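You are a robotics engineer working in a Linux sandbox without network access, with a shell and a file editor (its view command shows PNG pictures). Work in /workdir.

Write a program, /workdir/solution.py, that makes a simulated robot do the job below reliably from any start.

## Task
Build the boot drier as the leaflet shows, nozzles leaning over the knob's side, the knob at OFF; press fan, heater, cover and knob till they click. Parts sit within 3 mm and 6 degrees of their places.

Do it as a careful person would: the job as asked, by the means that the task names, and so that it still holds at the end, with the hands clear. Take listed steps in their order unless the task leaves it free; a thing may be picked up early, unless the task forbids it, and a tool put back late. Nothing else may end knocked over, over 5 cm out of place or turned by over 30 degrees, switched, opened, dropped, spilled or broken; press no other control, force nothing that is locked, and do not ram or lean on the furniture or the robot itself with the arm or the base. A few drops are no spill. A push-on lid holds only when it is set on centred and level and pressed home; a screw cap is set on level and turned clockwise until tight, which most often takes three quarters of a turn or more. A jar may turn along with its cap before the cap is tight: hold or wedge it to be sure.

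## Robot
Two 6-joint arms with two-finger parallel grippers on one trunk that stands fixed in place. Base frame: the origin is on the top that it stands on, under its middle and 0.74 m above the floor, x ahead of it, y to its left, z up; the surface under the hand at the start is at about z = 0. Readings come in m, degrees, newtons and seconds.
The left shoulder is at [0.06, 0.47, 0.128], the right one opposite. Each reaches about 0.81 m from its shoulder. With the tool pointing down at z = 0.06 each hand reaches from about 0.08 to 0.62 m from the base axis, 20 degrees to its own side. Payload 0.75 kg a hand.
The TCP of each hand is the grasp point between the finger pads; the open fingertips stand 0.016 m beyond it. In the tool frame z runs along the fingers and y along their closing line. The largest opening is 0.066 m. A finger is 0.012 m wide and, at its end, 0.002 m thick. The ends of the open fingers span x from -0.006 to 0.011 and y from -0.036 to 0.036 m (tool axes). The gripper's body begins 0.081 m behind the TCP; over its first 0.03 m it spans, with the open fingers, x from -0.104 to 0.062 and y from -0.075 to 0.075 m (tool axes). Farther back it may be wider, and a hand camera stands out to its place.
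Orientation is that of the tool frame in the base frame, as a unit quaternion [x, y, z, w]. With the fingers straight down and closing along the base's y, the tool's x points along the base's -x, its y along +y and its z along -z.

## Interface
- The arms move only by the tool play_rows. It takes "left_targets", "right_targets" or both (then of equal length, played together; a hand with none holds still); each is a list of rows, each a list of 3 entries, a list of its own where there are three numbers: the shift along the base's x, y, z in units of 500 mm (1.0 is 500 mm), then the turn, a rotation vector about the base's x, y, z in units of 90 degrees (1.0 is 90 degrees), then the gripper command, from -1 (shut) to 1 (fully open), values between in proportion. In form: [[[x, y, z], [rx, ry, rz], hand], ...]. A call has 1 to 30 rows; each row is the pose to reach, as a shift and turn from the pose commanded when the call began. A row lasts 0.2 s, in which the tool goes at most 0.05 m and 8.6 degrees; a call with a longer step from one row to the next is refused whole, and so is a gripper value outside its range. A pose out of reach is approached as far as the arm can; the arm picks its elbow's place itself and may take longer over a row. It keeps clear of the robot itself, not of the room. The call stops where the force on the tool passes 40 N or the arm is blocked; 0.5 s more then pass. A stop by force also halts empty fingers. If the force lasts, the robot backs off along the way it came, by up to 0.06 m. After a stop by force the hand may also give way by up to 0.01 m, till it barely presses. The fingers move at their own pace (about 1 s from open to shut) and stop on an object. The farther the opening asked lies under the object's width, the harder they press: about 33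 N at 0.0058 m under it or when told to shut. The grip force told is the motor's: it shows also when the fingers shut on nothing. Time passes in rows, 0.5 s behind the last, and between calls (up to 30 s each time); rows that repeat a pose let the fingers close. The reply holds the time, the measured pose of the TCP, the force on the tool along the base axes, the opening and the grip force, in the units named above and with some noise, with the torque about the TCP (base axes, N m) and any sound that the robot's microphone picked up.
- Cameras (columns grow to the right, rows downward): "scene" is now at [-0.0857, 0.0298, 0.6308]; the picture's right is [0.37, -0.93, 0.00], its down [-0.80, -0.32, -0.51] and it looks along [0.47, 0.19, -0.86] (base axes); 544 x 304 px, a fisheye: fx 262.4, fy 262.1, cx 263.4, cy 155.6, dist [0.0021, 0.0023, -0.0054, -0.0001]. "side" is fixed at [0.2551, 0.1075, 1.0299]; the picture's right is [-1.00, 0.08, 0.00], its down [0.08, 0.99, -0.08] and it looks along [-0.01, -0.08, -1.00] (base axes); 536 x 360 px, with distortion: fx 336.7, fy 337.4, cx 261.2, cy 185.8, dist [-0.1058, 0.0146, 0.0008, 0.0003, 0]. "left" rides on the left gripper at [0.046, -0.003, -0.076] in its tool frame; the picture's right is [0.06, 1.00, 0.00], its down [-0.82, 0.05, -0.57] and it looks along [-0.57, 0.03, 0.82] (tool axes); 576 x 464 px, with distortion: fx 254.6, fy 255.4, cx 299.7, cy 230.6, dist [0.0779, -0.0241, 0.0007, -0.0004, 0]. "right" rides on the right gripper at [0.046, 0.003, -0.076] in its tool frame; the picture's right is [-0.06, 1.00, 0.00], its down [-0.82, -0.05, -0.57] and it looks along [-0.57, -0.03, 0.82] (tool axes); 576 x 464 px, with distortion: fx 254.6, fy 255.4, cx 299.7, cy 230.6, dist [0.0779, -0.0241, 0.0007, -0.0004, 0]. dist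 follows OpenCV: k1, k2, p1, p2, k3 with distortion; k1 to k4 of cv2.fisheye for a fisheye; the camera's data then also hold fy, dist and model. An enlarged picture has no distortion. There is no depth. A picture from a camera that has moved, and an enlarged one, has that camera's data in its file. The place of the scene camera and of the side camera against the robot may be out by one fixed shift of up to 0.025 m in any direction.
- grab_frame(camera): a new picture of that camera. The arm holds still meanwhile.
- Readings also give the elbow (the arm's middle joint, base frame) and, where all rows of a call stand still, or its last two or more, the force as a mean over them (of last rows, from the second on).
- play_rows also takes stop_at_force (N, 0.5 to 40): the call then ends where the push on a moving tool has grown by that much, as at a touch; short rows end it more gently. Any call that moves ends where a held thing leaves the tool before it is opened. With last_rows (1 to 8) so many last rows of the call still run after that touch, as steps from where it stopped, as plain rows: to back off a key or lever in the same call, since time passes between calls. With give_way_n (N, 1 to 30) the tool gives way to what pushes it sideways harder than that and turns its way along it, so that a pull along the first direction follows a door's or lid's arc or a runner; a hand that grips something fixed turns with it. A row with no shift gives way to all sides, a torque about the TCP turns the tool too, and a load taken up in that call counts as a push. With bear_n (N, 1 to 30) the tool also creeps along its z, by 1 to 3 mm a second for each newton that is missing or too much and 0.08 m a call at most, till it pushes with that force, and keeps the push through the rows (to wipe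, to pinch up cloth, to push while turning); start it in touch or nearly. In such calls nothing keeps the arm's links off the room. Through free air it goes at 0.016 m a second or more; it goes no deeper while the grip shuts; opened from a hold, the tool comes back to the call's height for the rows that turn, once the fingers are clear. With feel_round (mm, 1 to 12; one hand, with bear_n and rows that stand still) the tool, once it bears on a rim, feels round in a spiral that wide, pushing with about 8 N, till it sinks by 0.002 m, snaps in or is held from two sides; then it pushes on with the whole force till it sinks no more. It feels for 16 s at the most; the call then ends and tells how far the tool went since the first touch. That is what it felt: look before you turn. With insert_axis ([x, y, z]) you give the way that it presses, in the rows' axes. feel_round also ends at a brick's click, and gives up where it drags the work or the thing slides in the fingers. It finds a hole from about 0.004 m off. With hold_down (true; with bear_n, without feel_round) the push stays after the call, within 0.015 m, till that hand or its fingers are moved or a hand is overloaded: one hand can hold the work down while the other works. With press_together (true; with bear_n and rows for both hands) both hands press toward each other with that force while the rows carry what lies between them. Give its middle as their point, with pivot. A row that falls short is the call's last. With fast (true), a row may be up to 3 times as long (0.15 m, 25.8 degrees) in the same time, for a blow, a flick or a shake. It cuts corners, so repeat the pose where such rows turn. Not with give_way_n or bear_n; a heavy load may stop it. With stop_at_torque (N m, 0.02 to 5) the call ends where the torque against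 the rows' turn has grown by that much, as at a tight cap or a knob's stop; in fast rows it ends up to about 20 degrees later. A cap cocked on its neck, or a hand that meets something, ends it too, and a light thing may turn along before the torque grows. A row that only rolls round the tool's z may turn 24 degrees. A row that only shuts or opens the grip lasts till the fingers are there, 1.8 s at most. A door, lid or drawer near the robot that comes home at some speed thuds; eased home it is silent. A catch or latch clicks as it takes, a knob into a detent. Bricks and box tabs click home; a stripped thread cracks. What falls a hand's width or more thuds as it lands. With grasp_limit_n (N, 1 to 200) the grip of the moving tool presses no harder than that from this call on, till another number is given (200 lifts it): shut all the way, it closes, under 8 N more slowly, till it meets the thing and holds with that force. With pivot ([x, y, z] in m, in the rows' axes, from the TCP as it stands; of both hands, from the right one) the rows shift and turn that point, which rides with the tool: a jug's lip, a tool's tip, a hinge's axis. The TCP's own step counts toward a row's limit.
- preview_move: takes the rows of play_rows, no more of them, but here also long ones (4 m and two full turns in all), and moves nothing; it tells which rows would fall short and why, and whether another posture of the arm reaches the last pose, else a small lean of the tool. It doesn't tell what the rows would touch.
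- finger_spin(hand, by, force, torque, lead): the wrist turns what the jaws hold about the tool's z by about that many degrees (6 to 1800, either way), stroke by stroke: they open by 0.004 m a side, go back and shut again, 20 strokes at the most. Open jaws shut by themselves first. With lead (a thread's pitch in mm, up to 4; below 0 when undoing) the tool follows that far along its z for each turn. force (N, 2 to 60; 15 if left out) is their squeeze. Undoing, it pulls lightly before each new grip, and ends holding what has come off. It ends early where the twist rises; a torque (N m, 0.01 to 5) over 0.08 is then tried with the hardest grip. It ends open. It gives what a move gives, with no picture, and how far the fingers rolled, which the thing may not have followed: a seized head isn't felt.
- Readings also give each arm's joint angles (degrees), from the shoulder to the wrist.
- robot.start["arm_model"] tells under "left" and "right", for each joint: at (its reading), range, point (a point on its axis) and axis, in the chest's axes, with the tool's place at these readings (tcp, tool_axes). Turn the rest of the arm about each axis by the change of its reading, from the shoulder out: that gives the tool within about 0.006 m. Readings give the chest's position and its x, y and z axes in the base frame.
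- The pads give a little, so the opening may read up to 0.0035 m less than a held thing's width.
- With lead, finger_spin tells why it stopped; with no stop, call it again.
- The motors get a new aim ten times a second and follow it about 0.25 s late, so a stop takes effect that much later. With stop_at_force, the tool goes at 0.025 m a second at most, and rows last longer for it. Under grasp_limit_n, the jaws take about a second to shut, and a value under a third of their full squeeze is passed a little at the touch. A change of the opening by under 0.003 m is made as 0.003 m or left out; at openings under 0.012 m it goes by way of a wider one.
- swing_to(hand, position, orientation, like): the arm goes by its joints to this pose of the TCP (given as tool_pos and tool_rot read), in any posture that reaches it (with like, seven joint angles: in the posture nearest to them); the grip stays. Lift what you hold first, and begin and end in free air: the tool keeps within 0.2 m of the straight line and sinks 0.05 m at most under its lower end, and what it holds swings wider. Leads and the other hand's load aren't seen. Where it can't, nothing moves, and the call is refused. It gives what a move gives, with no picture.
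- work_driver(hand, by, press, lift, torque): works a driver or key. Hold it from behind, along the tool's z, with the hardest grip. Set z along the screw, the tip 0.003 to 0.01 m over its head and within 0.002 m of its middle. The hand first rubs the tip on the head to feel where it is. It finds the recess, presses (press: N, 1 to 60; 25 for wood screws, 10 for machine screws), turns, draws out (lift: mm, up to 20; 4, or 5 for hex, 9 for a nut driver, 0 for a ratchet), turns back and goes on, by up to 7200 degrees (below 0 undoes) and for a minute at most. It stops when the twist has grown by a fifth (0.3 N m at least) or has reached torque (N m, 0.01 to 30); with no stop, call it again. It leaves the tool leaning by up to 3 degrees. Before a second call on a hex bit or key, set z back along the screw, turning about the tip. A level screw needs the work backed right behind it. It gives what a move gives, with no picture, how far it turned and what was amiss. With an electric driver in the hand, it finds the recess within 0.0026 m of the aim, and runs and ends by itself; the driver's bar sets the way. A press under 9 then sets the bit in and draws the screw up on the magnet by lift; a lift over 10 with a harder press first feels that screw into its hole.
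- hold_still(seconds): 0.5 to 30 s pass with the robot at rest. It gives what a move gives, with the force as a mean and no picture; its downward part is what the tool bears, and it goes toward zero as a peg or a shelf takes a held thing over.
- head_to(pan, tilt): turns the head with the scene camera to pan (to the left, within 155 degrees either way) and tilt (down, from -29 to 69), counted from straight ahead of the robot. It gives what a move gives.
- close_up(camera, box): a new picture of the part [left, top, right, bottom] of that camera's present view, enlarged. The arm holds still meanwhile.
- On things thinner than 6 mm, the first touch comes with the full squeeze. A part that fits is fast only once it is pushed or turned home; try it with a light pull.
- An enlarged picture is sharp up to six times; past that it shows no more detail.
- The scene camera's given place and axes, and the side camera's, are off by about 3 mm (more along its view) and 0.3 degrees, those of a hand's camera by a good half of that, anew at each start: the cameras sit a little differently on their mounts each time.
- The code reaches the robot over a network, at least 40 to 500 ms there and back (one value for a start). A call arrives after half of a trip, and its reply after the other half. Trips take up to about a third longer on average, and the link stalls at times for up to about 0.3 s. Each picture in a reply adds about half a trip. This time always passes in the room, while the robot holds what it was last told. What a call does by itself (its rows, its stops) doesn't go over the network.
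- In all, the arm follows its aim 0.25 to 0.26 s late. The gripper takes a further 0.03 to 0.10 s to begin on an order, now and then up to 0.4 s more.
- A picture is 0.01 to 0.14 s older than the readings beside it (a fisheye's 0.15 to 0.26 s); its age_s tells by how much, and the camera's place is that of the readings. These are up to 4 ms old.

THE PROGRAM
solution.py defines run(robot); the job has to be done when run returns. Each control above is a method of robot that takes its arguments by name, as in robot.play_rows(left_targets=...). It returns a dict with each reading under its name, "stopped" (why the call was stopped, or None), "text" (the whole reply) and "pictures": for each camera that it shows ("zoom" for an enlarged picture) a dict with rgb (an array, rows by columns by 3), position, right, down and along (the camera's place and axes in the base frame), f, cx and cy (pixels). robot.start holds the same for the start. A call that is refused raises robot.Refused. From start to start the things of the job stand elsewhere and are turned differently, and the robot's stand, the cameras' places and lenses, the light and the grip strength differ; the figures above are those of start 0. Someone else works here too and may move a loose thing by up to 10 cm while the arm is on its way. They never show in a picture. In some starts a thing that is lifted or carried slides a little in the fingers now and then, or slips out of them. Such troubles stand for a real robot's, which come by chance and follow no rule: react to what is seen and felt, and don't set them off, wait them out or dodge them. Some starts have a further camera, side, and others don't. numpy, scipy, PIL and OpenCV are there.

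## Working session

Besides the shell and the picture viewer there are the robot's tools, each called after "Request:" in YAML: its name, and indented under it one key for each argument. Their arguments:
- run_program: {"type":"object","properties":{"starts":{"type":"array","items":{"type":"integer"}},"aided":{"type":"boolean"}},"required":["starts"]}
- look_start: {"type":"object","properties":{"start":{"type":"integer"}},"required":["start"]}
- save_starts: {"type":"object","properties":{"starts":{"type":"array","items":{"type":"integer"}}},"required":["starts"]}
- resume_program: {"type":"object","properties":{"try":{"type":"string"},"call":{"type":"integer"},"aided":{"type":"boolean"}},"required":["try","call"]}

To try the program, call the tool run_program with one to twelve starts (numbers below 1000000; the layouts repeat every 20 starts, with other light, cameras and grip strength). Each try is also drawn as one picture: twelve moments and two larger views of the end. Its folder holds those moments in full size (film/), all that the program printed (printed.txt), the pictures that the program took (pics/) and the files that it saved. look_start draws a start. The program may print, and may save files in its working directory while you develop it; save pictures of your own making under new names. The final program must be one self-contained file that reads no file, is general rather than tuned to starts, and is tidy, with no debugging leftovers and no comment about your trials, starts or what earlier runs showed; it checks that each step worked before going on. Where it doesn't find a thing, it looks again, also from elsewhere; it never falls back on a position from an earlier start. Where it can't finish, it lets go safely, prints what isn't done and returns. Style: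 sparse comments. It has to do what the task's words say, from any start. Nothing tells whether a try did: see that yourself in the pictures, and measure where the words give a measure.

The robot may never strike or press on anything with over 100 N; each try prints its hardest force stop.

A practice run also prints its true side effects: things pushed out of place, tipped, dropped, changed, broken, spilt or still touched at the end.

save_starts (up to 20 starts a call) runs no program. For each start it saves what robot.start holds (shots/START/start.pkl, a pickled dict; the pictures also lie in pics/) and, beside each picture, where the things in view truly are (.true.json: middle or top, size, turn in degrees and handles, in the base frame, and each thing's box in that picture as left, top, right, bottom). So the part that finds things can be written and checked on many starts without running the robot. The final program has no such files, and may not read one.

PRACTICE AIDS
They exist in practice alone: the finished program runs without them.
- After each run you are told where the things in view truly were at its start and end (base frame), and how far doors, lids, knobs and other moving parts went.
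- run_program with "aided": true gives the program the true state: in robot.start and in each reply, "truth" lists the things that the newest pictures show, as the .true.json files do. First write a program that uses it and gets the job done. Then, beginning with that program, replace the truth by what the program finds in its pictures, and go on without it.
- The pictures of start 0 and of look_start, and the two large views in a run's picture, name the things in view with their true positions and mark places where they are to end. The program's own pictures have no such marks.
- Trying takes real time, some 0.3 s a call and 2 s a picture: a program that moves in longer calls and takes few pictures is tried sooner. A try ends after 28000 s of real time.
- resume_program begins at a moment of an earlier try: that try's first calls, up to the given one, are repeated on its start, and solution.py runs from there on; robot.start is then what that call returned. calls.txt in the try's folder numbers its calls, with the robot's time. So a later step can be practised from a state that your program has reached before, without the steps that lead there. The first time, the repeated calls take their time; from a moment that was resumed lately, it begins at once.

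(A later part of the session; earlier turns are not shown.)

```bash
cd /workdir && cat src/f_world.py src/g_arm.py
```

```text
# ---------------------------------------------------------------- finding things

BOARD_TOP = 6 * MM
MODEL_ERROR = spread(0.15, 0.1)
SEEN, CLEAR = 0.3, 0.65


class Trouble(Exception):
    pass


class Stopped(Trouble):
    pass


def camera_pose(picture):
    u, _, v = np.linalg.svd(np.c_[picture['right'], picture['down'], picture['along']])
    return pose(u @ v, picture['position'])


class World:
    """The things on the table, and the head camera that finds them."""

    def __init__(self, robot):
        self.robot, self.belief, self.arms = robot, Belief(), []
        self.eye = Frame(self.belief, covariance=spread(12, 0.3))
        thing = partial(Thing, self.belief)
        self.board, self.leaflet = thing('board', make_board()), thing('leaflet', make_leaflet())
        self.stand = thing('stand', make_stand(), at(70, 165, 0), self.board, spread((1, 1, 0.1), 0.3))
        self.case, self.cover = thing('case', make_case()), thing('cover', make_cover())
        self.filter, self.heater = thing('filter', make_filter()), thing('heater', make_heater())
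        self.fan, self.knob = thing('fan', make_fan()), thing('knob', make_knob())
        tube, nozzle, base = make_tube(), make_nozzle(), make_column(115, 70, 120)
        self.tubes = [thing('tube', tube) for _ in range(2)]
        self.nozzles = [thing('nozzle', nozzle) for _ in range(2)]
        self.parts = [self.cover, *self.tubes, self.filter, self.heater, self.fan, *self.nozzles, self.knob]
        self.columns = [thing('post', make_column(55, 42, 450), EYE),
                        thing('base', base, at(60, 470, 0)), thing('base', base, at(60, -470, 0))]
        self.things = [self.board, self.leaflet, self.stand, self.case, *self.parts, *self.columns]
        self.lens, self.balance = None, 0

    def aim_head(self, pan=0, tilt=62):
        self.robot.head_to(pan=pan, tilt=tilt)
        self.robot.hold_still(seconds=0.5)
        error = delta(camera_pose(self.lens), self.eye.T) if self.lens else np.zeros(6)
        self.eye.loosen(spread(1, 0.2) if self.lens else 0)
        self.lens = self.robot.grab_frame(camera='scene')['pictures']['scene']
        self.eye.local = moved(camera_pose(self.lens), error)
        self.belief.refresh()

    def zoom(self, point, radius):
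        """An enlarged head-camera picture of what lies within the radius of a point."""
        lens, p = self.lens, apply(inv(self.eye.T), np.array(point, float))
        centre = lens['f'] * np.arctan2(norm(p[:2]), p[2]) * unit(p[:2]) + [lens['cx'], lens['cy']]
        size = np.array(lens['rgb'].shape[1::-1])
        half = np.clip(lens['f'] * radius / norm(p), 45, size[1] / 2)
        centre = np.clip(centre, half, size - half)
        box = np.r_[centre - half, centre + half].astype(int).tolist()
        return View(self.robot.close_up(camera='scene', box=box)['pictures']['zoom'], self.eye)

    def overview(self):
        return [self.zoom((0.27, y, 0), 0.26) for y in (0.225, -0.205)]

    def around(self, thing):
        """Everything else that may show beside or in front of a thing."""
        scene = [(t.kind.shape, t.T) for t in self.things if t.known and t is not thing]
        return scene + [piece for arm in self.arms if thing is not arm.tips for piece in arm.pieces()]

    def expect(self, thing, view):
        H, S = self.belief.between(thing, view.frame, thing.T[:3, 3])
        return H, S + MODEL_ERROR

    def observe(self, views, thing, start=None, moves=()):
        """Fits a thing near where it is expected and learns from that; None if it is out of sight.

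        Moves are shifts and turns, in its parent's axes, that it may have made unnoticed."""
        shape, T, others = thing.kind.shape, thing.T, self.around(thing)
        outlines = [(o.trust.sum() * o.pitch, o) for view in views for o in [Outline(view, shape, T, others, 150)]]
        outlines = [o for length, o in sorted(outlines, key=lambda pair: -pair[0]) if length > 40]
        if not outlines:
            return None
        views, moves = [o.view for o in outlines], np.reshape(moves, (-1, 6))
        thing.loosen(moves.T @ moves / 400)
        H, S = self.expect(thing, views[0])
        J = outlines[0].jacobian(T)
        blur = 1.0 if start is not None else np.sqrt(((J @ S) * J).sum(1).mean())
        if blur > 4:
            depth = np.median(views[0].local(apply(T, outlines[0].points))[:, 2])
            fit = search(views, shape, [(T, S)], others, min(4 * blur * depth / views[0].f, 0.06))
            start, blur = fit and fit.T, 1.0
        windows = np.geomspace(max(3, 2.5 * blur), 1.5, 5)
        fit = Fit(views, shape, T if start is None else start, others, (T, S), windows)
        if len(moves) and fit.score < CLEAR:
            steps = moves @ np.kron(np.eye(2), thing.base[:3, :3]).T
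            prior = T, S + steps.T @ steps + spread(0.3, 0.5)
            fits = [Fit(views, shape, moved(T, 1.5 * d), others, prior, (10, 7, 4, 2.5), 120)
                    for d in (*steps, *-steps, np.zeros(6))]
            rival = Fit(views, shape, max(fits, key=lambda f: f.score).T, others, prior, (3, 2.5, 2, 1.5))
            if rival.score > max(fit.score + 0.05, SEEN):
                thing.loosen(moves.T @ moves + spread(0.3, 0.5))
                fit, S = rival, prior[1]
        if fit.score < SEEN:
            return False
        self.belief.absorb(H, S, delta(T, fit.T), fit.covariance)
        return True

    def resting(self, kind, T, doubt=4 * MM):
        """The pose lowered onto board or table, with its covariance; near the board's edge also tipped."""
        corners = apply(T, kind.shape.corners)
        floor = corners[:, 2].min()
        low = corners[corners[:, 2] < floor + 4 * MM]
        spot = apply(inv(self.board.T), low)[:, :2]
        inset = np.array([0.135, 0.35]) - np.abs(spot)
        if inset.min() > doubt or inset.min(1).max() < -doubt:
            return [(shifted(T, UP * (BOARD_TOP * (inset.min() > 0) - floor)), spread((40, 40, 0.5), (0.7, 0.7, 30)))]
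        axis = inset.min(0).argmin()
        outward, foot = self.board.T[:3, axis] * np.sign(spot[:, axis].mean()), (low.min(0) + low.max(0)) / 2
        tip = min(np.degrees(1.8 * BOARD_TOP / np.ptp(low @ outward)), 20)
        tipped = pose(turn(np.cross(UP, outward) * tip), foot * [1, 1, 0] + UP * BOARD_TOP) @ shifted(T, -foot)
        return [(P, spread((40, 40, 2.5), (0.7 * tip, 0.7 * tip, 30)))
                for P in (shifted(T, UP * (BOARD_TOP - floor)), tipped)]

    def upright(self, T, kind):
        """The rest of a kind that is nearest to a pose, at the same place and heading."""
        rest = max(kind.rests, key=lambda r: r[2, :3] @ T[2, :3])
        level = pose(rz(yaw_of(T @ inv(rest)))) @ rest
        return shifted(level, apply(T, kind.shape.middle) - apply(level, kind.shape.middle))

    def mismatch(self, rgb, paint):
        """How unlike a paint these colours are, allowing for shade."""
        d = ((np.log(rgb + 8) - self.balance - paint) @ OPPONENT.T).astype(np.float32)
        d[..., 0] *= np.where(d[..., 0] < 0, 0.25, 0.5)
        return (d * d).sum(-1)

    def painted(self, view, paint):
        """The pixels of a view that look most like this paint."""
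        names = ('board', 'table', 'dark', 'white', 'orange', 'red', 'blue', 'teal')
        return np.argmin([self.mismatch(view.smooth(1.0), PAINT[n]) for n in names], 0) == names.index(paint)

    def explained(self, view, shape, T, others):
        """The share of the disc round a shape whose colours the shape accounts for and nothing else does."""
        centre, line = apply(T, shape.middle), np.linspace(-1, 1, 36)
        grid = np.stack(np.meshgrid(line, line), -1).reshape(-1, 2)
        uv = view.project(centre + grid @ view.camera[:3, :2].T * shape.radius)
        uv = uv[view.inside(uv)]
        if not len(uv):
            return 0
        _, colour, owner = view.cast([(shape, T), *others], uv)
        seen, behind = view.sample(uv[None], 1.0)[0], view.cast([(shape, shifted(T, UP * 9)), *others], uv)[1]
        there, absent = self.mismatch(seen, colour), self.mismatch(seen, behind)
        return ((absent - there) / (absent + there + 0.02))[owner == 0].sum() / len(grid)

    def places(self, view, z):
        return view.on_level(np.stack(np.meshgrid(*map(np.arange, view.size)), -1), z)

    def seeds(self, views, thing):
        """Where the views show most of a thing's paint that no known thing accounts for."""
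        kind, found = thing.kind, []
        for view in views:
            places = self.places(view, BOARD_TOP + kind.shape.middle[2])
            mask = self.painted(view, kind.paint) & (np.abs(places[..., :2] - [0.3, 0]) < [0.32, 0.5]).all(-1)
            mask = mask.astype(np.float32)
            for other in self.things:
                hides = other is self.leaflet or other in self.columns or other.kind is kind
                if other.known and (hides or kind.paint in other.kind.shape.colours):
                    hull = cv2.convexHull(view.project(apply(other.T, other.kind.shape.corners)).astype(np.int32))
                    cv2.fillConvexPoly(mask, hull, 0)
                    cv2.polylines(mask, [hull], True, 0, 5)
            sigma = min(0.45 * kind.shape.radius, 0.04) * view.f / norm(view.on_level(view.c, 0) - view.camera[:3, 3]) * 0.9
            mass = cv2.GaussianBlur(mask, (0, 0), sigma, borderType=cv2.BORDER_CONSTANT)
            rows, columns = np.nonzero((mass == cv2.dilate(mass, np.ones((15, 15)))) & (mass > 0.03))
            found += zip(mass[rows, columns], places[rows, columns])
        chosen = []
        for _, place in sorted(found, key=lambda f: -f[0]):
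            if all(norm(place - other) > 0.03 for other in chosen):
                chosen.append(place)
        return chosen[:4]

    def match(self, view, thing, place):
        """The best fit of a thing that rests, in any way, about the line of sight to a place."""
        kind, fits = thing.kind, []
        pixel, others = view.project(place), self.around(thing)
        ground = [(self.board.kind.shape, self.board.T)]

        def merit(fit):
            return fit.score * self.explained(view, kind.shape, fit.T, others)

        for rest in kind.rests:
            corners = apply(rest, kind.shape.corners)
            centre = view.on_level(pixel, BOARD_TOP + apply(rest, kind.shape.middle)[2])
            step = np.clip(0.45 / norm(corners[:, :2], axis=1).max(), 7, 20)
            poses = [pose(rz(a), centre) @ rest for a in np.arange(0, 360, step)]
            priors = [prior for T in poses for prior in self.resting(kind, T, 12 * MM)]
            fit = search([view], kind.shape, priors, ground, 0.014 + 0.35 * kind.shape.radius, 11, 4, merit)
            if fit:
                prior = min(self.resting(kind, self.upright(fit.T, kind)), key=lambda p: norm(delta(p[0], fit.T)[3:]))
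                fit = Fit([view], kind.shape, fit.T, others, prior, (5, 4, 3, 2, 1.5))
                fit.merit = merit(fit) * (1 if rest is kind.rests[0] else 0.85)
                fits.append(fit)
        return max(fits, key=lambda fit: fit.merit, default=None)

    def find(self, views, thing, zoom):
        thing.known, best = False, None
        for place in self.seeds(views, thing):
            view = zoom(place, 1.3 * thing.kind.shape.radius)
            fit = self.match(view, thing, place)
            if fit and fit.score > SEEN and fit.merit > 0.012 and (best is None or fit.merit > best[0].merit):
                best = fit, view
            if best and best[0].merit > 0.03 and best[0].score > 0.42:
                break
        if best:
            fit, view = best
            thing.reset(fit.prior[0], None, fit.prior[1])
            thing.known = bool(self.observe([view], thing, fit.T))
        return thing.known

    def find_board(self, views):
        places = np.concatenate([self.places(view, BOARD_TOP)[::3, ::3].reshape(-1, 3) for view in views])
        rgb = np.concatenate([view.smooth(1.0)[::3, ::3].reshape(-1, 3) for view in views])
        logs, inside = np.log(rgb + 8), (np.abs(places[:, :2] - [0.3, 0]) < [0.27, 0.45]).all(1)
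        table = np.median(logs[inside], axis=0)
        tint = logs - table
        green = inside & (tint[:, 1] - tint[:, 0] > 0.2) & (tint[:, 2] - tint[:, 0] < 0.6) & (tint[:, 1] > -1.1)
        if green.sum() < 500:
            return False
        self.balance = np.median(logs[green], axis=0) - PAINT['board']
        PAINT['table'] = np.median(logs[inside & (places[:, 0] < 0.14)], axis=0) - self.balance
        centre = np.percentile(places[green], (2, 98), axis=0).mean(0)
        return self.settle(views, self.board, [pose(rz(a), centre) for a in range(-9, 10, 3)],
                           spread((30, 30, 0.1), (0.05, 0.05, 5)), 0.04)

    def find_leaflet(self, views):
        feet = [self.board.T @ at(180, y, -6) for y in range(-150, 151, 50)]
        guesses = [T @ pose(rz(a)) for T in feet for a in (-6, -3, 0, 3, 6)]
        return self.settle(views, self.leaflet, guesses, spread((40, 40, 0.5), (0.3, 1, 5)), 0.03,
                           lambda fit: fit.score * ((inv(self.board.T) @ fit.T)[0, 3] > 0.147))

    def settle(self, views, thing, guesses, covariance, radius, judge=lambda fit: fit.score):
        """Finds a big flat thing from a few guesses."""
        thing.reset(guesses[0], None, covariance)
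        S, others = self.expect(thing, views[0])[1], self.around(thing)
        fits = [search(order, thing.kind.shape, [(T, S) for T in guesses], others, radius, 14, 6, judge)
                for order in (views, views[::-1])]
        fit = max(filter(None, fits), key=judge, default=None)
        thing.known = fit is not None and fit.score > 0.6 * SEEN
        if thing.known:
            thing.reset(fit.prior[0], None, covariance)
            if not self.observe(views, thing, fit.T):
                thing.reset(fit.T, None, covariance)
        return thing.known


# ---------------------------------------------------------------- the arms

LINKS = ((2, (0, 0, 0)), (1, (59.5, 0, 300)), (1, (0, 0, 300)), (2, (0, 0, 0)), (1, (0, 0, 0)), (2, (0, 0, 199.7)))
LOWEST, HIGHEST = np.array([[-170, -100, 20, -172, 10, -172], [170, 67.5, 172, 172, 124, 172]])
STIFFNESS = np.array([1.0, 6.5, 4.5, 0.65, 2.0, 0.5])  # N m per degree
STILL = np.array([0.025, 0.025, 0.03, 0.07, 0.07, 0.15])
WIDEST = 66 * MM
FINGER = np.array([[-75, -20, 20, 7, 28], [-58, -22, 26, 7, 28], [-47, -29, 29, 6.5, 28],
                   [-36, -24, 21, 5.3, 26], [16, -3.3, 8.7, 0, 2]])  # z, x range, y range from the tip's inner face
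FINGER_SHAPE = Shape().loft('black', *[span(a - 1, b + 1, c - 0.5, d + 1, z + 1) for z, a, b, c, d in FINGER]).done()
FINGER_POINTS = np.array([(x, y, z) for z in range(16, -72, -6)
                          for a, b, c, d in [[np.interp(z, FINGER[:, 0], column) for column in FINGER.T[1:]]]
                          for x in (a, (a + b) / 2, b) for y in (c, d)]) * MM
HAND = np.array([(x, y, -84, 19) for x in (-7, 7) for y in range(-63, 64, 18)]
                + [(0, 0, z, 35) for z in range(-110, -201, -30)]
                + [(50, 0, -86, 18), (-45, 0, -132, 22), (-75, 0, -122, 31), (-98, 0, -116, 29)]) * MM


def make_wrist():
    shape = Shape()
    for x0, x1, y, z0, z1 in ((-26, 26, 75, -111, -81), (-38, 38, 38, -240, -111), (-125, -30, 30, -150, -90)):
        shape.loft('black', span(x0, x1, -y, y, z0), span(x0, x1, -y, y, z1))
    return shape.done()


def make_open_tips():
    shape = Shape()
    for side in (1, -1):
        rings = [span(x0, x1, *sorted((side * (32.95 + y0), side * (32.95 + y1))), z) for x0, x1, y0, y1, z in (
            (-6.9, 13.5, 0, 19.1, -14), (-1.7, 8.3, 0, 1.5, 17.2), (3.2, 3.4, 0.7, 0.8, 17.21))]
        shape.loft('black', *rings, caps=False, soft=True)
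    return Kind(shape, 'black', [block(10, 69, -14, 17, 3)])


class Joints(Frame):
    """The end of an arm whose joint readings are each off by an unknown angle."""

    def __init__(self, belief, shoulder):
        self.shoulder, self.q, self.offsets = np.array(shoulder), np.zeros(6), np.zeros(6)
        super().__init__(belief, covariance=np.eye(6) * 2.0 ** 2)

    def chain(self, q):
        T, frames = pose(p=self.shoulder), []
        for k, (axis, link) in enumerate(LINKS):
            frames.append(T @ pose(spin(axis, q[..., k])))
            T = frames[-1] @ at(*link)
        return frames + [T]

    def forward(self, q):
        return self.chain(q)[-1]

    def inverse(self, T):
        w = T[..., :3, 3] - 0.1997 * T[..., :3, 2] - self.shoulder
        upper, crank = np.hypot(0.0595, 0.3), np.arctan2(0.0595, 0.3)
        bend = np.arccos(np.clip(((w * w).sum(-1) - upper ** 2 - 0.09) / (0.6 * upper), -1, 1))
        rise = np.arctan2(norm(w[..., :2], axis=-1), w[..., 2])
        rise -= np.arctan2(0.3 * np.sin(bend), upper + 0.3 * np.cos(bend))
        swing = np.arctan2(w[..., 1], w[..., 0])
        M = (rz(np.degrees(swing)) @ ry(np.degrees(rise + bend))).swapaxes(-1, -2) @ T[..., :3, :3]
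        return np.degrees(np.stack([swing, rise - crank, bend + crank, np.arctan2(M[..., 1, 2], M[..., 0, 2]),
                                    np.arccos(np.clip(M[..., 2, 2], -1, 1)),
                                    np.arctan2(M[..., 2, 1], -M[..., 2, 0])], -1))

    def set(self, q):
        self.q, self.local = q, self.forward(q + self.offsets)
        self.belief.refresh()

    def correct(self, d):
        self.offsets = self.offsets + d
        self.set(self.q)

    def jacobian(self, point):
        J = np.zeros((6, len(self.belief.P)))
        for k, T in enumerate(self.chain(self.q + self.offsets)[:6]):
            axis = T[:3, LINKS[k][0]]
            J[:, self.slots.start + k] = np.r_[np.radians(np.cross(axis, point - T[:3, 3])), axis]
        return J


class Slack:
    """How far each joint rests from its command: a bias, and a lag in the direction it last moved."""

    def __init__(self):
        self.mean = np.c_[[0, -0.45, -0.25, 0, 0, 0], [0.15, 0.5, 0.22, 0.13, 0.17, 0.25]]
        self.P = np.array([np.diag([0.2, 0.3 * lag]) ** 2 for lag in self.mean[:, 1]])

    def lead(self, way):
        return self.mean[:, 0] + self.mean[:, 1] * way

    def learn(self, way, error, travel):
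        self.P[:, 0, 0] += 0.015 ** 2 + min(0.003 * travel, 0.2) ** 2
        self.P[:, 1, 1] += min(0.0005 * travel, 0.03) ** 2
        noise = 0.09 if travel < 25 else 0.2
        H = np.c_[np.ones(6), way]
        PH = np.einsum('jab,jb->ja', self.P, H)
        gain = PH / ((H * PH).sum(1) + noise ** 2)[:, None] * (way != 0)[:, None]
        self.mean += gain * np.clip(error - self.lead(way), -0.5, 0.5)[:, None]
        self.mean[:, 1] = np.clip(self.mean[:, 1], 0.03, 2)
        self.P -= gain[:, :, None] * PH[:, None]


class Arm:
    def __init__(self, world, name, side):
        self.robot, self.name, self.side = world.robot, name, side
        self.joints, self.slack = Joints(world.belief, (0.06, 0.47 * side, 0.128)), Slack()
        self.tool = Frame(world.belief, EYE, self.joints, spread(2, 0.6))
        self.tips, self.wrist = Thing(world.belief, 'fingers', make_open_tips(), EYE, self.tool), make_wrist()
        self.held, self.width, self.opening, self.snaps, self.calibrated = None, 0, WIDEST, 0, False
        self.home = self.joints.inverse(at(220, 470 * side, 280, ry(180)))
        self.read(self.robot.start)
        self.sent, self.lens = self.q, self.robot.start['pictures'][name]
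        self.mount = inv(self.joints.T) @ camera_pose(self.lens)
        self.camera = Frame(world.belief, self.mount, self.tool, spread((1.3, 1.2, 1.9), 0.25))

    @property
    def q(self):
        return self.joints.q

    def read(self, reply):
        value = lambda key: reply[f'{self.name}_{key}']
        q = self.joints.inverse(pose(Rotation.from_quat(value('tool_rot')).as_matrix(), value('tool_pos')))
        self.tool.fade(np.exp(-norm(q - self.q) / 60), spread(2, 0.6))
        self.joints.set(q)
        self.gap, self.squeeze, self.angles = value('finger_gap'), value('finger_force'), value('joint angles')
        self.force = np.array(value('ft_force'))
        self.snaps += any(sound in str(reply.get('heard')) for sound in ('snap', 'click'))

    def solve(self, T):
        """The joint readings that put the tool at these true poses."""
        return self.joints.inverse(T @ inv(self.tool.local)) - self.joints.offsets

    def strain(self, q):
        """A cost that grows near the joints' limits and is infinite beyond them."""
        room = np.minimum(q - LOWEST, HIGHEST - q)
        cost = np.exp(-np.maximum(room, 0) / [5, 4, 14, 6, 12, 6]) @ [3, 2, 4, 4, 4, 4]
        return np.where(room.min(-1) > 0, cost, np.inf)

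    def body(self, q, opening):
        """Centres and radii of spheres that cover the arm."""
        frames = self.joints.chain(q + self.joints.offsets)
        finger = FINGER_POINTS + [0, opening / 2, 0]
        hand = np.r_[finger, finger * [1, -1, 1], HAND[:, :3]]
        shoulder, elbow, wrist = (frames[k][:3, 3] for k in (1, 2, 3))
        limbs = np.r_[np.linspace(shoulder, elbow, 6)[4:], np.linspace(elbow, wrist, 8)]
        radii = np.r_[np.zeros(2 * len(finger)), HAND[:, 3], np.full(len(limbs), 48 * MM)]
        return np.r_[apply(frames[-1] @ self.tool.local, hand), limbs], radii

    def pieces(self):
        jaw = pose(p=(0, max(self.gap, self.width if self.held else 0) / 2, 0))
        fingers = [(FINGER_SHAPE, self.tool.T @ T @ jaw) for T in (EYE, at(5.4, 0, 0, rz(180)))]
        return fingers + [(self.wrist, self.tool.T)]

    def anchor(self):
        """Rows count from the commanded pose, which no reading tells; this sets it to a known one."""
        self.sent = self.q + self.slack.lead(0)
        T = self.joints.forward(self.sent)
        self.read(self.robot.swing_to(hand=self.name, position=T[:3, 3].tolist(), like=list(self.angles),
                                      orientation=Rotation.from_matrix(T[:3, :3]).as_quat().tolist()))

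    def play(self, commands):
        """Sends joint commands as rows of tool poses, with more rows where a step would be too long."""
        poses = [self.joints.forward(self.sent)]
        for a, b in zip([self.sent, *commands], commands):
            d = delta(poses[-1], self.joints.forward(b))
            count = int(max(norm(d[:3]) / 0.04, norm(d[3:]) / 7.5)) + 1
            poses += list(self.joints.forward(np.linspace(a, b, count + 1)[1:]))
        grip = float(2 * self.opening / WIDEST - 1)
        for first in range(0, len(poses) - 1, 30):
            steps = [delta(poses[first], T) for T in poses[first + 1:first + 31]]
            rows = [[(d[:3] / 0.5).tolist(), (d[3:] / 90).tolist(), grip] for d in steps]
            reply = self.robot.play_rows(**{self.name + '_targets': rows})
            self.read(reply)
            if reply['stopped']:
                self.sent = self.q
                raise Stopped(reply['stopped'])
        self.sent = commands[-1]

    def follow(self, path, rest=True):
        """Moves through joint readings, led by the slack; to rest, the lead is dropped, lest the joints creep on."""
        path = np.array([self.q, *path])
        ways = np.sign(np.diff(path, axis=0)) * (np.ptp(path, axis=0) > STILL)
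        commands = path + self.slack.lead(np.r_[ways[:1], ways])
        self.play([*commands, commands[-1]] + rest * [commands[-1], path[-1] + self.slack.lead(0)])
        if rest:
            self.slack.learn(ways[-1], commands[-1] - self.q, norm(self.q - path[0]))

    def glide(self, goal, pace=8 * MM, rest=True):
        """A straight move to a true tool pose."""
        start, d = self.tool.T, delta(self.tool.T, goal)
        count = int(max(norm(d[:3]) / pace, norm(d[3:]) / 2.5) * 1.4) + 1
        shares = np.sin(np.linspace(0, np.pi / 2, count + 1)[1:])
        path = self.solve(np.array([moved(start, d * share) for share in shares]))
        if (path < LOWEST - 2).any() or (path > HIGHEST + 2).any() or np.abs(np.diff([self.q, *path], axis=0)).max() > 25:
            raise Trouble('out of reach')
        self.follow(path, rest)

    def push(self, T, force):
        """Bends the soft joints so that the fingertips, held at this pose, give a force."""
        J = self.joints.jacobian(apply(T, TIP))[:3, self.joints.slots]
        self.play([self.solve(T) + self.slack.lead(0) + np.degrees(force @ J) / STIFFNESS] * 3)

    def miss(self, goal):
        """How far the tool, or the foot of its load, is from where a goal puts it; height counts less."""
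        local = self.held.local if self.held else EYE
        d = delta(self.tool.T @ local, goal @ local)
        return norm(d * [1, 1, 0.3, 0.5 * MM, 0.5 * MM, 0.5 * MM])

    def settle(self, goal, within=1 * MM, tries=3):
        for _ in range(tries):
            if self.miss(goal) > within:
                self.glide(goal)

    def swing(self, corners):
        """A free move through joint readings that slows down at its end."""
        path = []
        for a, b in zip([self.q, *corners], corners):
            count = int(np.abs((b - a) / [3, 3, 3.5, 6, 6, 7]).max()) + 1
            shares = np.linspace(0, 1, count + 1)[1:]
            if b is corners[-1]:
                shares = np.r_[shares[:-1], 1 - np.array([0.5, 0.2, 0.07, 0]) / count]
            path += [a + (b - a) * share for share in shares]
        self.follow(path)

    def grip(self, opening):
        self.opening = min(opening, WIDEST)
        self.play([self.sent] * 4)

    def look(self, point=None, radius=0):
        """A hand-camera picture: all that it sees, or enlarged round a point."""
        size = np.array(self.lens['rgb'].shape[1::-1])
        centre = half = size / 2
        if point is not None:
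            p = apply(inv(self.camera.T), point)
            half = np.clip(self.lens['f'] * radius / p[2], 60, size[1] / 2)
            centre = np.clip(self.lens['f'] * p[:2] / p[2] + [self.lens['cx'], self.lens['cy']], half, size - half)
        box = np.r_[centre - half, centre + half].astype(int).tolist()
        picture = self.robot.close_up(camera=self.name, box=box)['pictures']['zoom']
        self.joints.set(self.joints.inverse(camera_pose(picture) @ inv(self.mount)))
        return View(picture, self.camera)
```

```bash
cd /workdir && cat src/h_plan.py src/i_job.py
```

```text
# ---------------------------------------------------------------- planning

MARGIN, LIFT = 28 * MM, 45 * MM


def approach_opening(width):
    return min(width + 16 * MM, WIDEST)


def release_opening(width):
    return min(width + 9 * MM, WIDEST)


class Room:
    """Boxes round things, for the arms to keep clear of."""

    def __init__(self, placed):
        self.into = np.array([inv(T @ pose(p=centre)) for kind, T in placed for centre, _ in kind.blocks])
        self.half = np.concatenate([kind.blocks[:, 1] for kind, _ in placed])

    def distances(self, points, boxes=slice(None)):
        d = np.abs(apply(self.into[boxes], points)) - self.half[boxes, None]
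        return norm(np.maximum(d, 0), axis=2) + np.minimum(d.max(2), 0)

    def clearance(self, points, radii):
        floor, sparse = (points[:, 2] - radii).min(), slice(None, None, -7)
        near = np.flatnonzero(self.distances(points[sparse]).min(1) < 0.15)
        return min(floor, (self.distances(points, near) - radii).min(initial=1))


def route(arm, room, goal):
    """Joint-space corners from here to the goal that keep the arm and its load clear."""
    load = np.zeros((0, 3)) if arm.held is None else apply(arm.held.local, arm.held.kind.hull)

    def state(q):
        points, radii = arm.body(q, max(arm.gap, arm.opening))
        T = arm.joints.forward(q + arm.joints.offsets) @ arm.tool.local
        points, radii = np.r_[apply(T, load), points], np.r_[np.zeros(len(load)), radii]
        return room.clearance(points, radii), points

    ends = [state(arm.q), state(goal)]

    def free(a, b):
        count = int(np.abs((b - a) / [1.5, 1.5, 2, 4, 4, 6]).max()) + 2
        for q in np.linspace(a, b, count)[np.argsort(np.arange(count) % 4, kind='stable')]:
            clearance, points = state(q)
            away = [c - 2 * MM + 0.2 * norm(points - p, axis=1).min() for c, p in ends]
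            if clearance < min(MARGIN, *away):
                return False
        return True

    if free(arm.q, goal):
        return [goal]
    def detour(q, size):
        if random.random() < 0.4:
            return q + size * (random.normal(size=6) * [1, 0, 2, 1, 2, 1] + random.random() * np.array([0, -12, 3, 0, 7, 0]))
        T = arm.joints.forward(q)
        away = random.random() * UP - random.random() * T[:3, 2] + 0.3 * random.normal(size=3)
        return arm.joints.inverse(shifted(T, 0.06 * size * away))

    random, exits = np.random.default_rng(0), ([arm.q], [goal])
    for attempt in range(500):
        end = attempt % 2
        own, other = exits[end], exits[1 - end]
        q = np.clip(detour(own[0], 1 + 0.03 * attempt ** 0.9), LOWEST + 2, HIGHEST - 2)
        if free(own[0], q):
            own.append(q)
            for p in other[:1] + other[:0:-1][:4]:
                if free(p, q):
                    return [c for c in ([p, q] if end else [q, p]) if c is not arm.q and c is not goal] + [goal]
    raise Trouble('no clear way')


class Planner:
    """Chooses arm and grasp for a part, and where to set it down on the way if one grasp won't do."""

    def __init__(self, world, part, seat, holder=None):
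        self.world, self.part, self.seat, self.kind = world, part, seat, part.kind
        self.others = [(t.kind, t.T) for t in world.things if t.known and t is not part]
        self.room = Room(self.others)
        grasps = self.kind.grasps + ([(inv(part.local), holder.width)] if holder else [])
        self.grasps = np.array([grasp for grasp, _ in grasps])
        self.choices = [(arm, *grasp) for arm in world.arms for grasp in grasps]
        self.held = holder and (world.arms.index(holder) + 1) * len(grasps) - 1

    def reach(self, poses, rise, lean):
        """The cost of each choice of arm and grasp at each pose of the part, obstacles aside."""
        tools = poses[:, None] @ self.grasps
        slant = 180 - tilt_of(tools)
        usable = (slant < 100) & ((tools[..., 2, :3] @ HAND[:, :3].T - HAND[:, 3]).min(-1) + tools[..., 2, 3] > 0)
        costs = []
        for arm in self.world.arms:
            low, high = arm.solve(tools[usable]), arm.solve(shifted(tools[usable], UP * rise))
            cost = np.full(usable.shape, np.inf)
            cost[usable] = np.where(np.abs(high - low).max(-1) < 40, arm.strain(low) + arm.strain(high), np.inf) / 2
            costs.append(cost + (slant / lean) ** 2)
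        return np.concatenate(costs, 1)

    def crowding(self, T, choice, opening, rise):
        """A cost for how near the arm comes to anything as it rises from the part."""
        arm, grasp, width = choice
        itself, least = Room([(self.kind, T)]), 1
        for height in (0, rise, *np.arange(10 * MM, rise, 14 * MM)):
            body = arm.body(arm.solve(shifted(T @ grasp, UP * height)), opening(width))
            least = min(least, self.room.clearance(*body))
            if least < 1 * MM or (itself.distances(body[0]) - body[1]).min() < 0:
                return np.inf
        return 5 * np.exp(-least / (5 * MM))

    def spots(self, rests):
        """Free, flat places to set the part down, in several headings."""
        board, radius = self.world.board, norm(self.kind.shape.corners[:, :2], axis=1).max()
        grid = np.stack(np.meshgrid(np.arange(0.12, 0.47, 0.02), np.arange(-0.42, 0.43, 0.02), 0.03), -1).reshape(-1, 3)
        inset = (np.array([0.135, 0.35]) - np.abs(apply(inv(board.T), grid)[:, :2])).min(1)
        space = Room([p for p in self.others if p[0] is not board.kind]).distances(grid).min(0) - radius
        worth = np.where((np.abs(inset) > radius + 8 * MM) & (space > 12 * MM), np.minimum(space, 0.09), 0)
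        poses, costs = [], []
        while worth.max() > 0 and len(poses) < 26 * 18 * len(rests):
            k = worth.argmax()
            worth[norm(grid - grid[k], axis=1) < 0.065] = 0
            place = np.r_[grid[k, :2], BOARD_TOP * (inset[k] > 0)]
            poses += [pose(rz(a), place) @ rest for rest in rests for a in range(0, 360, 20)]
            costs += [4 + 3 * norm(place - self.part.middle) + 2 * np.exp(-space[k] / 0.02)] * 18 * len(rests)
        return np.array(poses).reshape(-1, 4, 4), np.array(costs)

    def search(self, rests, shunned):
        seats = np.array([self.seat.T @ twin for twin in self.kind.twins])
        spots, fees = self.spots(rests) if rests else (np.zeros((0, 4, 4)), [])
        poses, first_seat = np.concatenate([[self.part.T], spots, seats]), 1 + len(spots)
        cost = np.r_[self.reach(poses[:first_seat], LIFT, 40), self.reach(seats, self.seat.rise, 22)]
        cost[0] += [3 * shunned.count(k) for k in range(len(self.choices))]
        fees, checked = np.r_[np.inf, fees, np.zeros(len(seats))], set()
        if self.held:
            cost[0], checked = np.where(np.arange(len(self.choices)) == self.held, 0, np.inf), {(0, self.held)}
            cost[first_seat:, self.held] += np.inf if self.seat.jammed else 0

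        def check(legs):
            for place, k in set(legs) - checked:
                opening, rise = (release_opening, self.seat.rise) if place >= first_seat else (approach_opening, LIFT)
                cost[place, k] += self.crowding(poses[place], self.choices[k], opening, rise)
                checked.add((place, k))

        if rests:
            check((p, k) for p, k in zip(*np.nonzero(cost < np.inf)) if p == 0 or p >= first_seat)
        for _ in range(3000):
            value, stages = np.where(np.arange(len(poses)) < first_seat, np.inf, 0), []
            for _ in range(4 if rests else 1):
                onward = cost + (value + fees)[:, None]
                target = onward.argmin(0)
                total = cost + onward[target, np.arange(len(target))]
                stages.insert(0, (total.argmin(1), target))
                value[:first_seat] = total[:first_seat].min(1)
            if value[0] == np.inf:
                return np.inf, None
            here, legs = 0, []
            for choice, target in stages:
                if here < first_seat:
                    legs += [(here, choice[here]), (target[choice[here]], choice[here])]
                    here = legs[-1][0]
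            if checked.issuperset(legs):
                place, k = legs[1]
                return value[0], (k, poses[place], place >= first_seat)
            check(legs)
        return np.inf, None

    def plan(self, shunned=()):
        """The first leg: the index of a choice, the pose to bring the part to, and whether that is its seat."""
        cost, leg = self.search([], list(shunned))
        if cost > 10:
            cost, leg = self.search(self.kind.rests[:1], list(shunned))
        if leg is None:
            cost, leg = self.search(self.kind.rests, list(shunned))
        if leg is None:
            raise Trouble('no way to hold the ' + self.part.name)
        return leg


# ---------------------------------------------------------------- the job

NUDGES = np.diag([4 * MM, 4 * MM, 0, 0, 0, 3])[[0, 1, 5]]
MISFITS = np.diag([2 * MM, 2 * MM, 5 * MM, 4, 4, 5])
GENTLE, LIGHT, FIRM = 7, 11, 33  # N
SURVEY_POSES = ((230, 190, 25, 0), (260, 90, 70, 12), (330, 250, -10, -12))  # x, y, heading, lean


class Seat:
    """A place in a host; entry and rise are heights above it: of its mouth, and of free air.

    A part that snaps in has a crown, the height at which it can be pressed."""

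    def __init__(self, name, parts, host, place, entry, rise, crown=0):
        self.name, self.parts, self.host, self.local = name, parts, host, at(*place)
        self.entry, self.rise, self.crown = entry * MM, rise * MM, crown * MM
        self.part, self.jammed, self.snapped = None, False, False

    @property
    def T(self):
        return self.host.T @ self.local

    @property
    def done(self):
        return self.part is not None and (self.snapped or not self.crown)


class Builder(World):
    def __init__(self, robot):
        super().__init__(robot)
        self.arms = [Arm(self, 'left', 1), Arm(self, 'right', -1)]
        self.shunned = []

    def loose(self):
        return [thing for thing in (self.case, *self.parts) if thing.parent is None]

    def travel(self, arm, q):
        if arm.strain(q) == np.inf:
            raise Trouble('out of reach')
        room = Room([(t.kind, t.T) for t in self.things if t.known and t is not arm.held])
        arm.swing(route(arm, room, q))

    def park(self, *arms):
        for arm in arms:
            if np.abs(arm.q - arm.home).max() > 8:
                self.travel(arm, arm.home)

    def survey(self):
        """Finds every loose thing with the head camera, the arms out of its way."""
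        self.park(*self.arms)
        for pan in (0, 15, -15):
            self.aim_head(pan)
            views = self.overview()
            if not (self.board.known or self.find_board(views)):
                continue
            self.leaflet.known = self.leaflet.known or self.find_leaflet(views)
            for thing in self.loose():
                if thing.known:
                    view = self.zoom(thing.middle, 1.3 * thing.kind.shape.radius)
                    thing.known = self.observe([view], thing, moves=NUDGES) is not False
            for thing in self.loose():
                thing.known = thing.known or self.find(views, thing, self.zoom)
            if all(thing.known for thing in self.loose()):
                return
        if not self.case.known:
            raise Trouble("can't find the case")

    def take_in(self, views, skip=(), near=None):
        """Learns from the known things in these views, biggest first; returns those near a point that are gone."""
        things = [t for t in (self.case, *self.parts) if t.known and t not in skip]
        things.sort(key=lambda t: -t.kind.shape.radius / norm(t.middle - views[0].camera[:3, 3]) ** 0.5)
        close = [t for t in things if near is not None and t.parent is None and norm(t.middle - near) < 0.1]
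        seen = [self.observe(views, t, moves=NUDGES if t in close else ()) for t in things]
        return [t for t, there in zip(things, seen) if there is False and t in close]

    def hover(self, arm):
        """Yields hand-camera views from a few places over the board."""
        self.park(*(other for other in self.arms if other is not arm))
        for x, y, heading, lean in SURVEY_POSES:
            self.travel(arm, arm.solve(at(x, y * arm.side, 205, rz(-heading * arm.side) @ ry(180 - lean))))
            yield [arm.look()]

    def calibrate(self, arm):
        """The fingers show how the camera sits, and known things how the joint readings are off."""
        for views in self.hover(arm):
            self.observe(views, arm.tips)
            self.take_in(views)
        arm.calibrated = True

    def pick(self, arm, part, grasp, width):
        planned = part.T @ grasp
        arm.grip(approach_opening(width))
        self.travel(arm, arm.solve(shifted(planned, UP * LIFT)))
        for height in (18 * MM, 3 * MM, 0):
            views = [arm.look()]
            gone = self.take_in(views, [part], part.middle) if height > 10 * MM else []
            if gone or not self.observe(views, part, moves=NUDGES):
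                raise Trouble(f"the {(gone + [part])[0].name} isn't where it was")
            change = delta(planned, part.T @ grasp)
            if norm(change[:3]) > 10 * MM or norm(change[3:]) > 12:
                raise Trouble(f'the {part.name} has moved')
            arm.settle(shifted(part.T @ grasp, UP * height), (1.6 if height else 0.8) * MM)
        arm.grip(0)
        if not -5 * MM < arm.gap - width < 3 * MM:
            arm.grip(approach_opening(width))
            raise Trouble(f'missed the {part.name}')
        arm.held, arm.width = part, width
        error = delta(inv(grasp), inv(arm.tool.T) @ part.T) * [1, 0, 1, 0, 1, 0]
        part.reset(moved(inv(grasp), error), arm.tool, spread(0.4, 0.6))
        slides = self.slides(part)
        part.loosen(slides.T @ slides / 25)
        arm.glide(shifted(arm.tool.T, UP * 14 * MM), 4 * MM, rest=False)
        arm.glide(shifted(arm.tool.T, UP * (LIFT - 14 * MM)))
        self.check_load(arm, [arm.look()])

    def slides(self, part):
        """The ways in which a held part may slide between the pads."""
        turns = np.array([[0, 6, 0], [0, 0, 4]])
        return np.r_[np.diag([3 * MM] * 6)[[0, 2]], np.c_[np.radians(np.cross(turns, part.local[:3, 3] - PAD)), turns]]

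    def check_load(self, arm, views):
        part, before = arm.held, inv(arm.held.local)
        if arm.gap < arm.width - 5.5 * MM:
            raise Trouble(f'lost the {part.name}')
        if not self.observe(views, part, moves=self.slides(part)):
            raise Trouble(f"can't see the {part.name} in the hand")
        change = delta(before, inv(part.local))
        if norm(change[:3]) > 4 * MM or norm(change[3:]) > 6:
            raise Trouble(f'the {part.name} slid in the fingers')

    def bear_down(self, arm, down, depth, limit):
        """Goes along a line by small steps till it is that deep, bears that force or hears a snap."""
        start, snaps = arm.tool.T, arm.snaps
        line, sunk, push = start, 0, (arm.force @ down < -GENTLE) * LIGHT
        here = lambda: pose(start[:3, :3], arm.tool.T[:3, 3])
        for _ in range(40):
            if push:
                arm.push(here(), down * push)
                line = shifted(here(), -down * ((here() - start)[:3, 3] @ down))
            else:
                arm.glide(shifted(line, down * (sunk + 2.5 * MM)), rest=False)
            gain = (here() - start)[:3, 3] @ down - sunk
            sunk, load = sunk + gain, -arm.force @ down
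            if sunk > depth or arm.snaps > snaps or load > limit and gain < 0.5 * MM:
                break
            if gain < 1.2 * MM:
                push = (push or max(load, 4)) + np.clip(limit + 1 - load, 0, 3.5)
            elif load < 5:
                push = 0
        return sunk

    def let_go(self, arm, rise, opening):
        part, arm.held = arm.held, None
        part.attach(None)
        arm.push(arm.tool.T, UP * 0)
        arm.grip(opening)
        arm.glide(shifted(arm.tool.T, UP * rise), 5 * MM)

    def set_down(self, arm, part, T):
        self.travel(arm, arm.solve(shifted(T @ inv(part.local), UP * LIFT)))
        views = [arm.look()]
        self.take_in(views, [part])
        self.observe(views, self.board)
        self.observe(views, part, moves=self.slides(part))
        arm.settle(shifted(T @ inv(part.local), UP * 7 * MM), 1.6 * MM)
        self.bear_down(arm, -UP, 16 * MM, GENTLE)
        self.let_go(arm, LIFT, approach_opening(arm.width))
        level = self.resting(part.kind, self.upright(part.T, part.kind))[0][0]
        part.reset(level, None, spread((2, 2, 0.7), (0.7, 0.7, 2)))
        if not self.observe([arm.look()], part, moves=NUDGES):
            raise Trouble(f"the {part.name} didn't stay where it was put")

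    def sight(self, arm, seat):
        """Measures the seat and the held part; the cover hides the case from the hand, so the head helps."""
        views = [arm.look()]
        glances = [views] + ([[self.zoom(seat.T[:3, 3], 0.16)]] if arm.held is self.cover else [])
        hosts, seen = [seat.host], False
        while hosts[0].parent:
            hosts.insert(0, hosts[0].parent)
        for glance in glances[::-1]:
            found = [self.observe(glance, host, moves=MISFITS / 4 if host.parent else NUDGES) for host in hosts]
            seen = seen or found[-1]
        if not seen:
            raise Trouble(f"the {seat.host.name} isn't where it was")
        if arm.held:
            self.check_load(arm, views)
            for glance in glances[1:]:
                self.observe(glance, arm.held)

    def insert(self, arm, part, seat, twin):
        def goal(height, aside=(0, 0, 0)):
            return shifted(seat.T @ pose(p=UP * height) @ twin @ inv(part.local), aside)

        self.travel(arm, arm.solve(goal(seat.rise)))
        planned, snaps = seat.T, arm.snaps
        self.sight(arm, seat)
        if norm(delta(planned, seat.T)[:3]) > 15 * MM:
            raise Trouble('the case has moved')
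        across = unit(arm.tool.T[:3, 1] * [1, 1, 0])
        along = np.cross(across, UP)
        for aside in (0 * UP, 0 * UP, 2 * MM * along, -2 * MM * along, 2 * MM * across, -2 * MM * across):
            for gap in (10, 4.5, 3.5, 3):
                arm.glide(goal(seat.entry + gap * MM, aside))
                self.sight(arm, seat)
                if gap < 5 and arm.miss(goal(seat.entry + gap * MM, aside)) < 1.1 * MM:
                    break
            up = seat.T[:3, 2]
            height = (arm.tool.T - goal(0))[:3, 3] @ up
            height -= self.bear_down(arm, -up, height + 3 * MM, LIGHT)
            if height < seat.entry - 3.5 * MM:
                break
        else:
            seat.jammed = True
            raise Trouble(f"the {part.name} won't go in")
        if arm.snaps == snaps and (seat.crown or height > 1.5 * MM):
            height -= self.bear_down(arm, -up, max(height, 1 * MM) + 1.5 * MM, 0.66 * arm.squeeze)
        self.let_go(arm, seat.rise, release_opening(arm.width))
        seat.part, seat.snapped = part, arm.snaps > snaps
        part.reset(seat.local, seat.host, spread((0.4, 0.4, 0.7), (0.7, 0.7, 1.5)))
        self.sight(arm, seat)
        self.observe([arm.look()], part, moves=MISFITS)
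        if not seat.done:
            self.press(arm, seat)

    def press(self, arm, seat):
        """Presses a part home with the shut fingertips."""
        R, snaps = arm.tool.T[:3, :3], arm.snaps
        goal = lambda height: pose(R, apply(seat.T, UP * (seat.crown + height)) - R @ TIP)
        arm.grip(0)
        for height in (14 * MM, 7 * MM):
            arm.settle(goal(height))
            self.sight(arm, seat)
        arm.settle(goal(6 * MM))
        self.bear_down(arm, -seat.T[:3, 2], 12 * MM, FIRM)
        seat.snapped = arm.snaps > snaps
        arm.push(arm.tool.T, UP * 0)
        arm.glide(goal(25 * MM))

    def fill(self, seat):
        """Brings a part to its seat, by way of other places if it needs another grasp."""
        holder = next((arm for arm in self.arms if arm.held), None)
        parts = [holder.held] if holder else [part for part in seat.parts if part.known and part.parent is None]
        if not parts:
            raise Trouble(f"can't find the {seat.parts[0].name}")
        part = min(parts, key=lambda p: norm(p.middle - seat.T[:3, 3]) + 0.3 * (tilt_of(p.T) > 45))
        for _ in range(7):
            planner = Planner(self, part, seat, holder)
            k, target, final = planner.plan([] if holder else self.shunned)
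            arm, grasp, width = planner.choices[k]
            twin = inv(seat.T) @ target
            self.park(*(other for other in self.arms if other is not arm))
            if not arm.calibrated:
                self.calibrate(arm)
                continue
            if not holder:
                self.shunned.append(k)
                self.pick(arm, part, grasp, width)
            if final:
                return self.insert(arm, part, seat, twin)
            self.set_down(arm, part, target)
            holder, self.shunned, seat.jammed = None, [], False

    def recover(self):
        """Gets the hands clear, then looks at everything anew."""
        for arm in self.arms:
            if np.abs(arm.q - arm.home).max() < 8:
                continue
            if arm.tool.T[2, 3] < 0.2:
                with suppress(Trouble):
                    arm.glide(shifted(arm.tool.T, UP * LIFT))
            arm.anchor()
            if arm.held and arm.gap < arm.width - 5.5 * MM:
                arm.held.attach(None)
                arm.held.known, arm.held = False, None
        self.survey()

    def seats(self):
        case, cover = self.case, self.cover
        yield Seat('filter', [self.filter], case, (-72, 0, 13.5), 14.5, 56)
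        yield Seat('fan', [self.fan], case, (-8, 0, 18), 17, 52, 29)
        yield Seat('heater', [self.heater], case, (62, 0, 11.5), 12.5, 58, 34)
        yield Seat('cover', [cover], case, (0, 0, 47.8), 7.2, 35, 26.8)
        for x in sorted((-60, 60), key=lambda x: -(cover.T @ at(x, 0, 0))[1, 3]):
            yield Seat('tube', self.tubes, cover, (x, 0, 10.2), 22.3, 42)
        for tube in sorted(self.tubes, key=lambda t: -t.T[1, 3]):
            yield Seat('nozzle', self.nozzles, tube, (0, 0, 90), 20, 45)
        yield Seat('knob', [self.knob], case, (60, -70, 35), 9, 30, 18)

    def build(self):
        for arm in self.arms:
            arm.anchor()
            arm.swing([arm.home])
        self.survey()
        for seat in self.seats():
            self.shunned = []
            for _ in range(5):
                try:
                    self.fill(seat)
                except Trouble as trouble:
                    print('Trouble:', trouble)
                    self.recover()
                if seat.part:
                    break
            else:
                raise Trouble('gave up')
        self.park(*self.arms)


def run(robot):
    builder = Builder(robot)
    try:
        builder.build()
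    except Trouble as trouble:
        print('Not done:', trouble)
```

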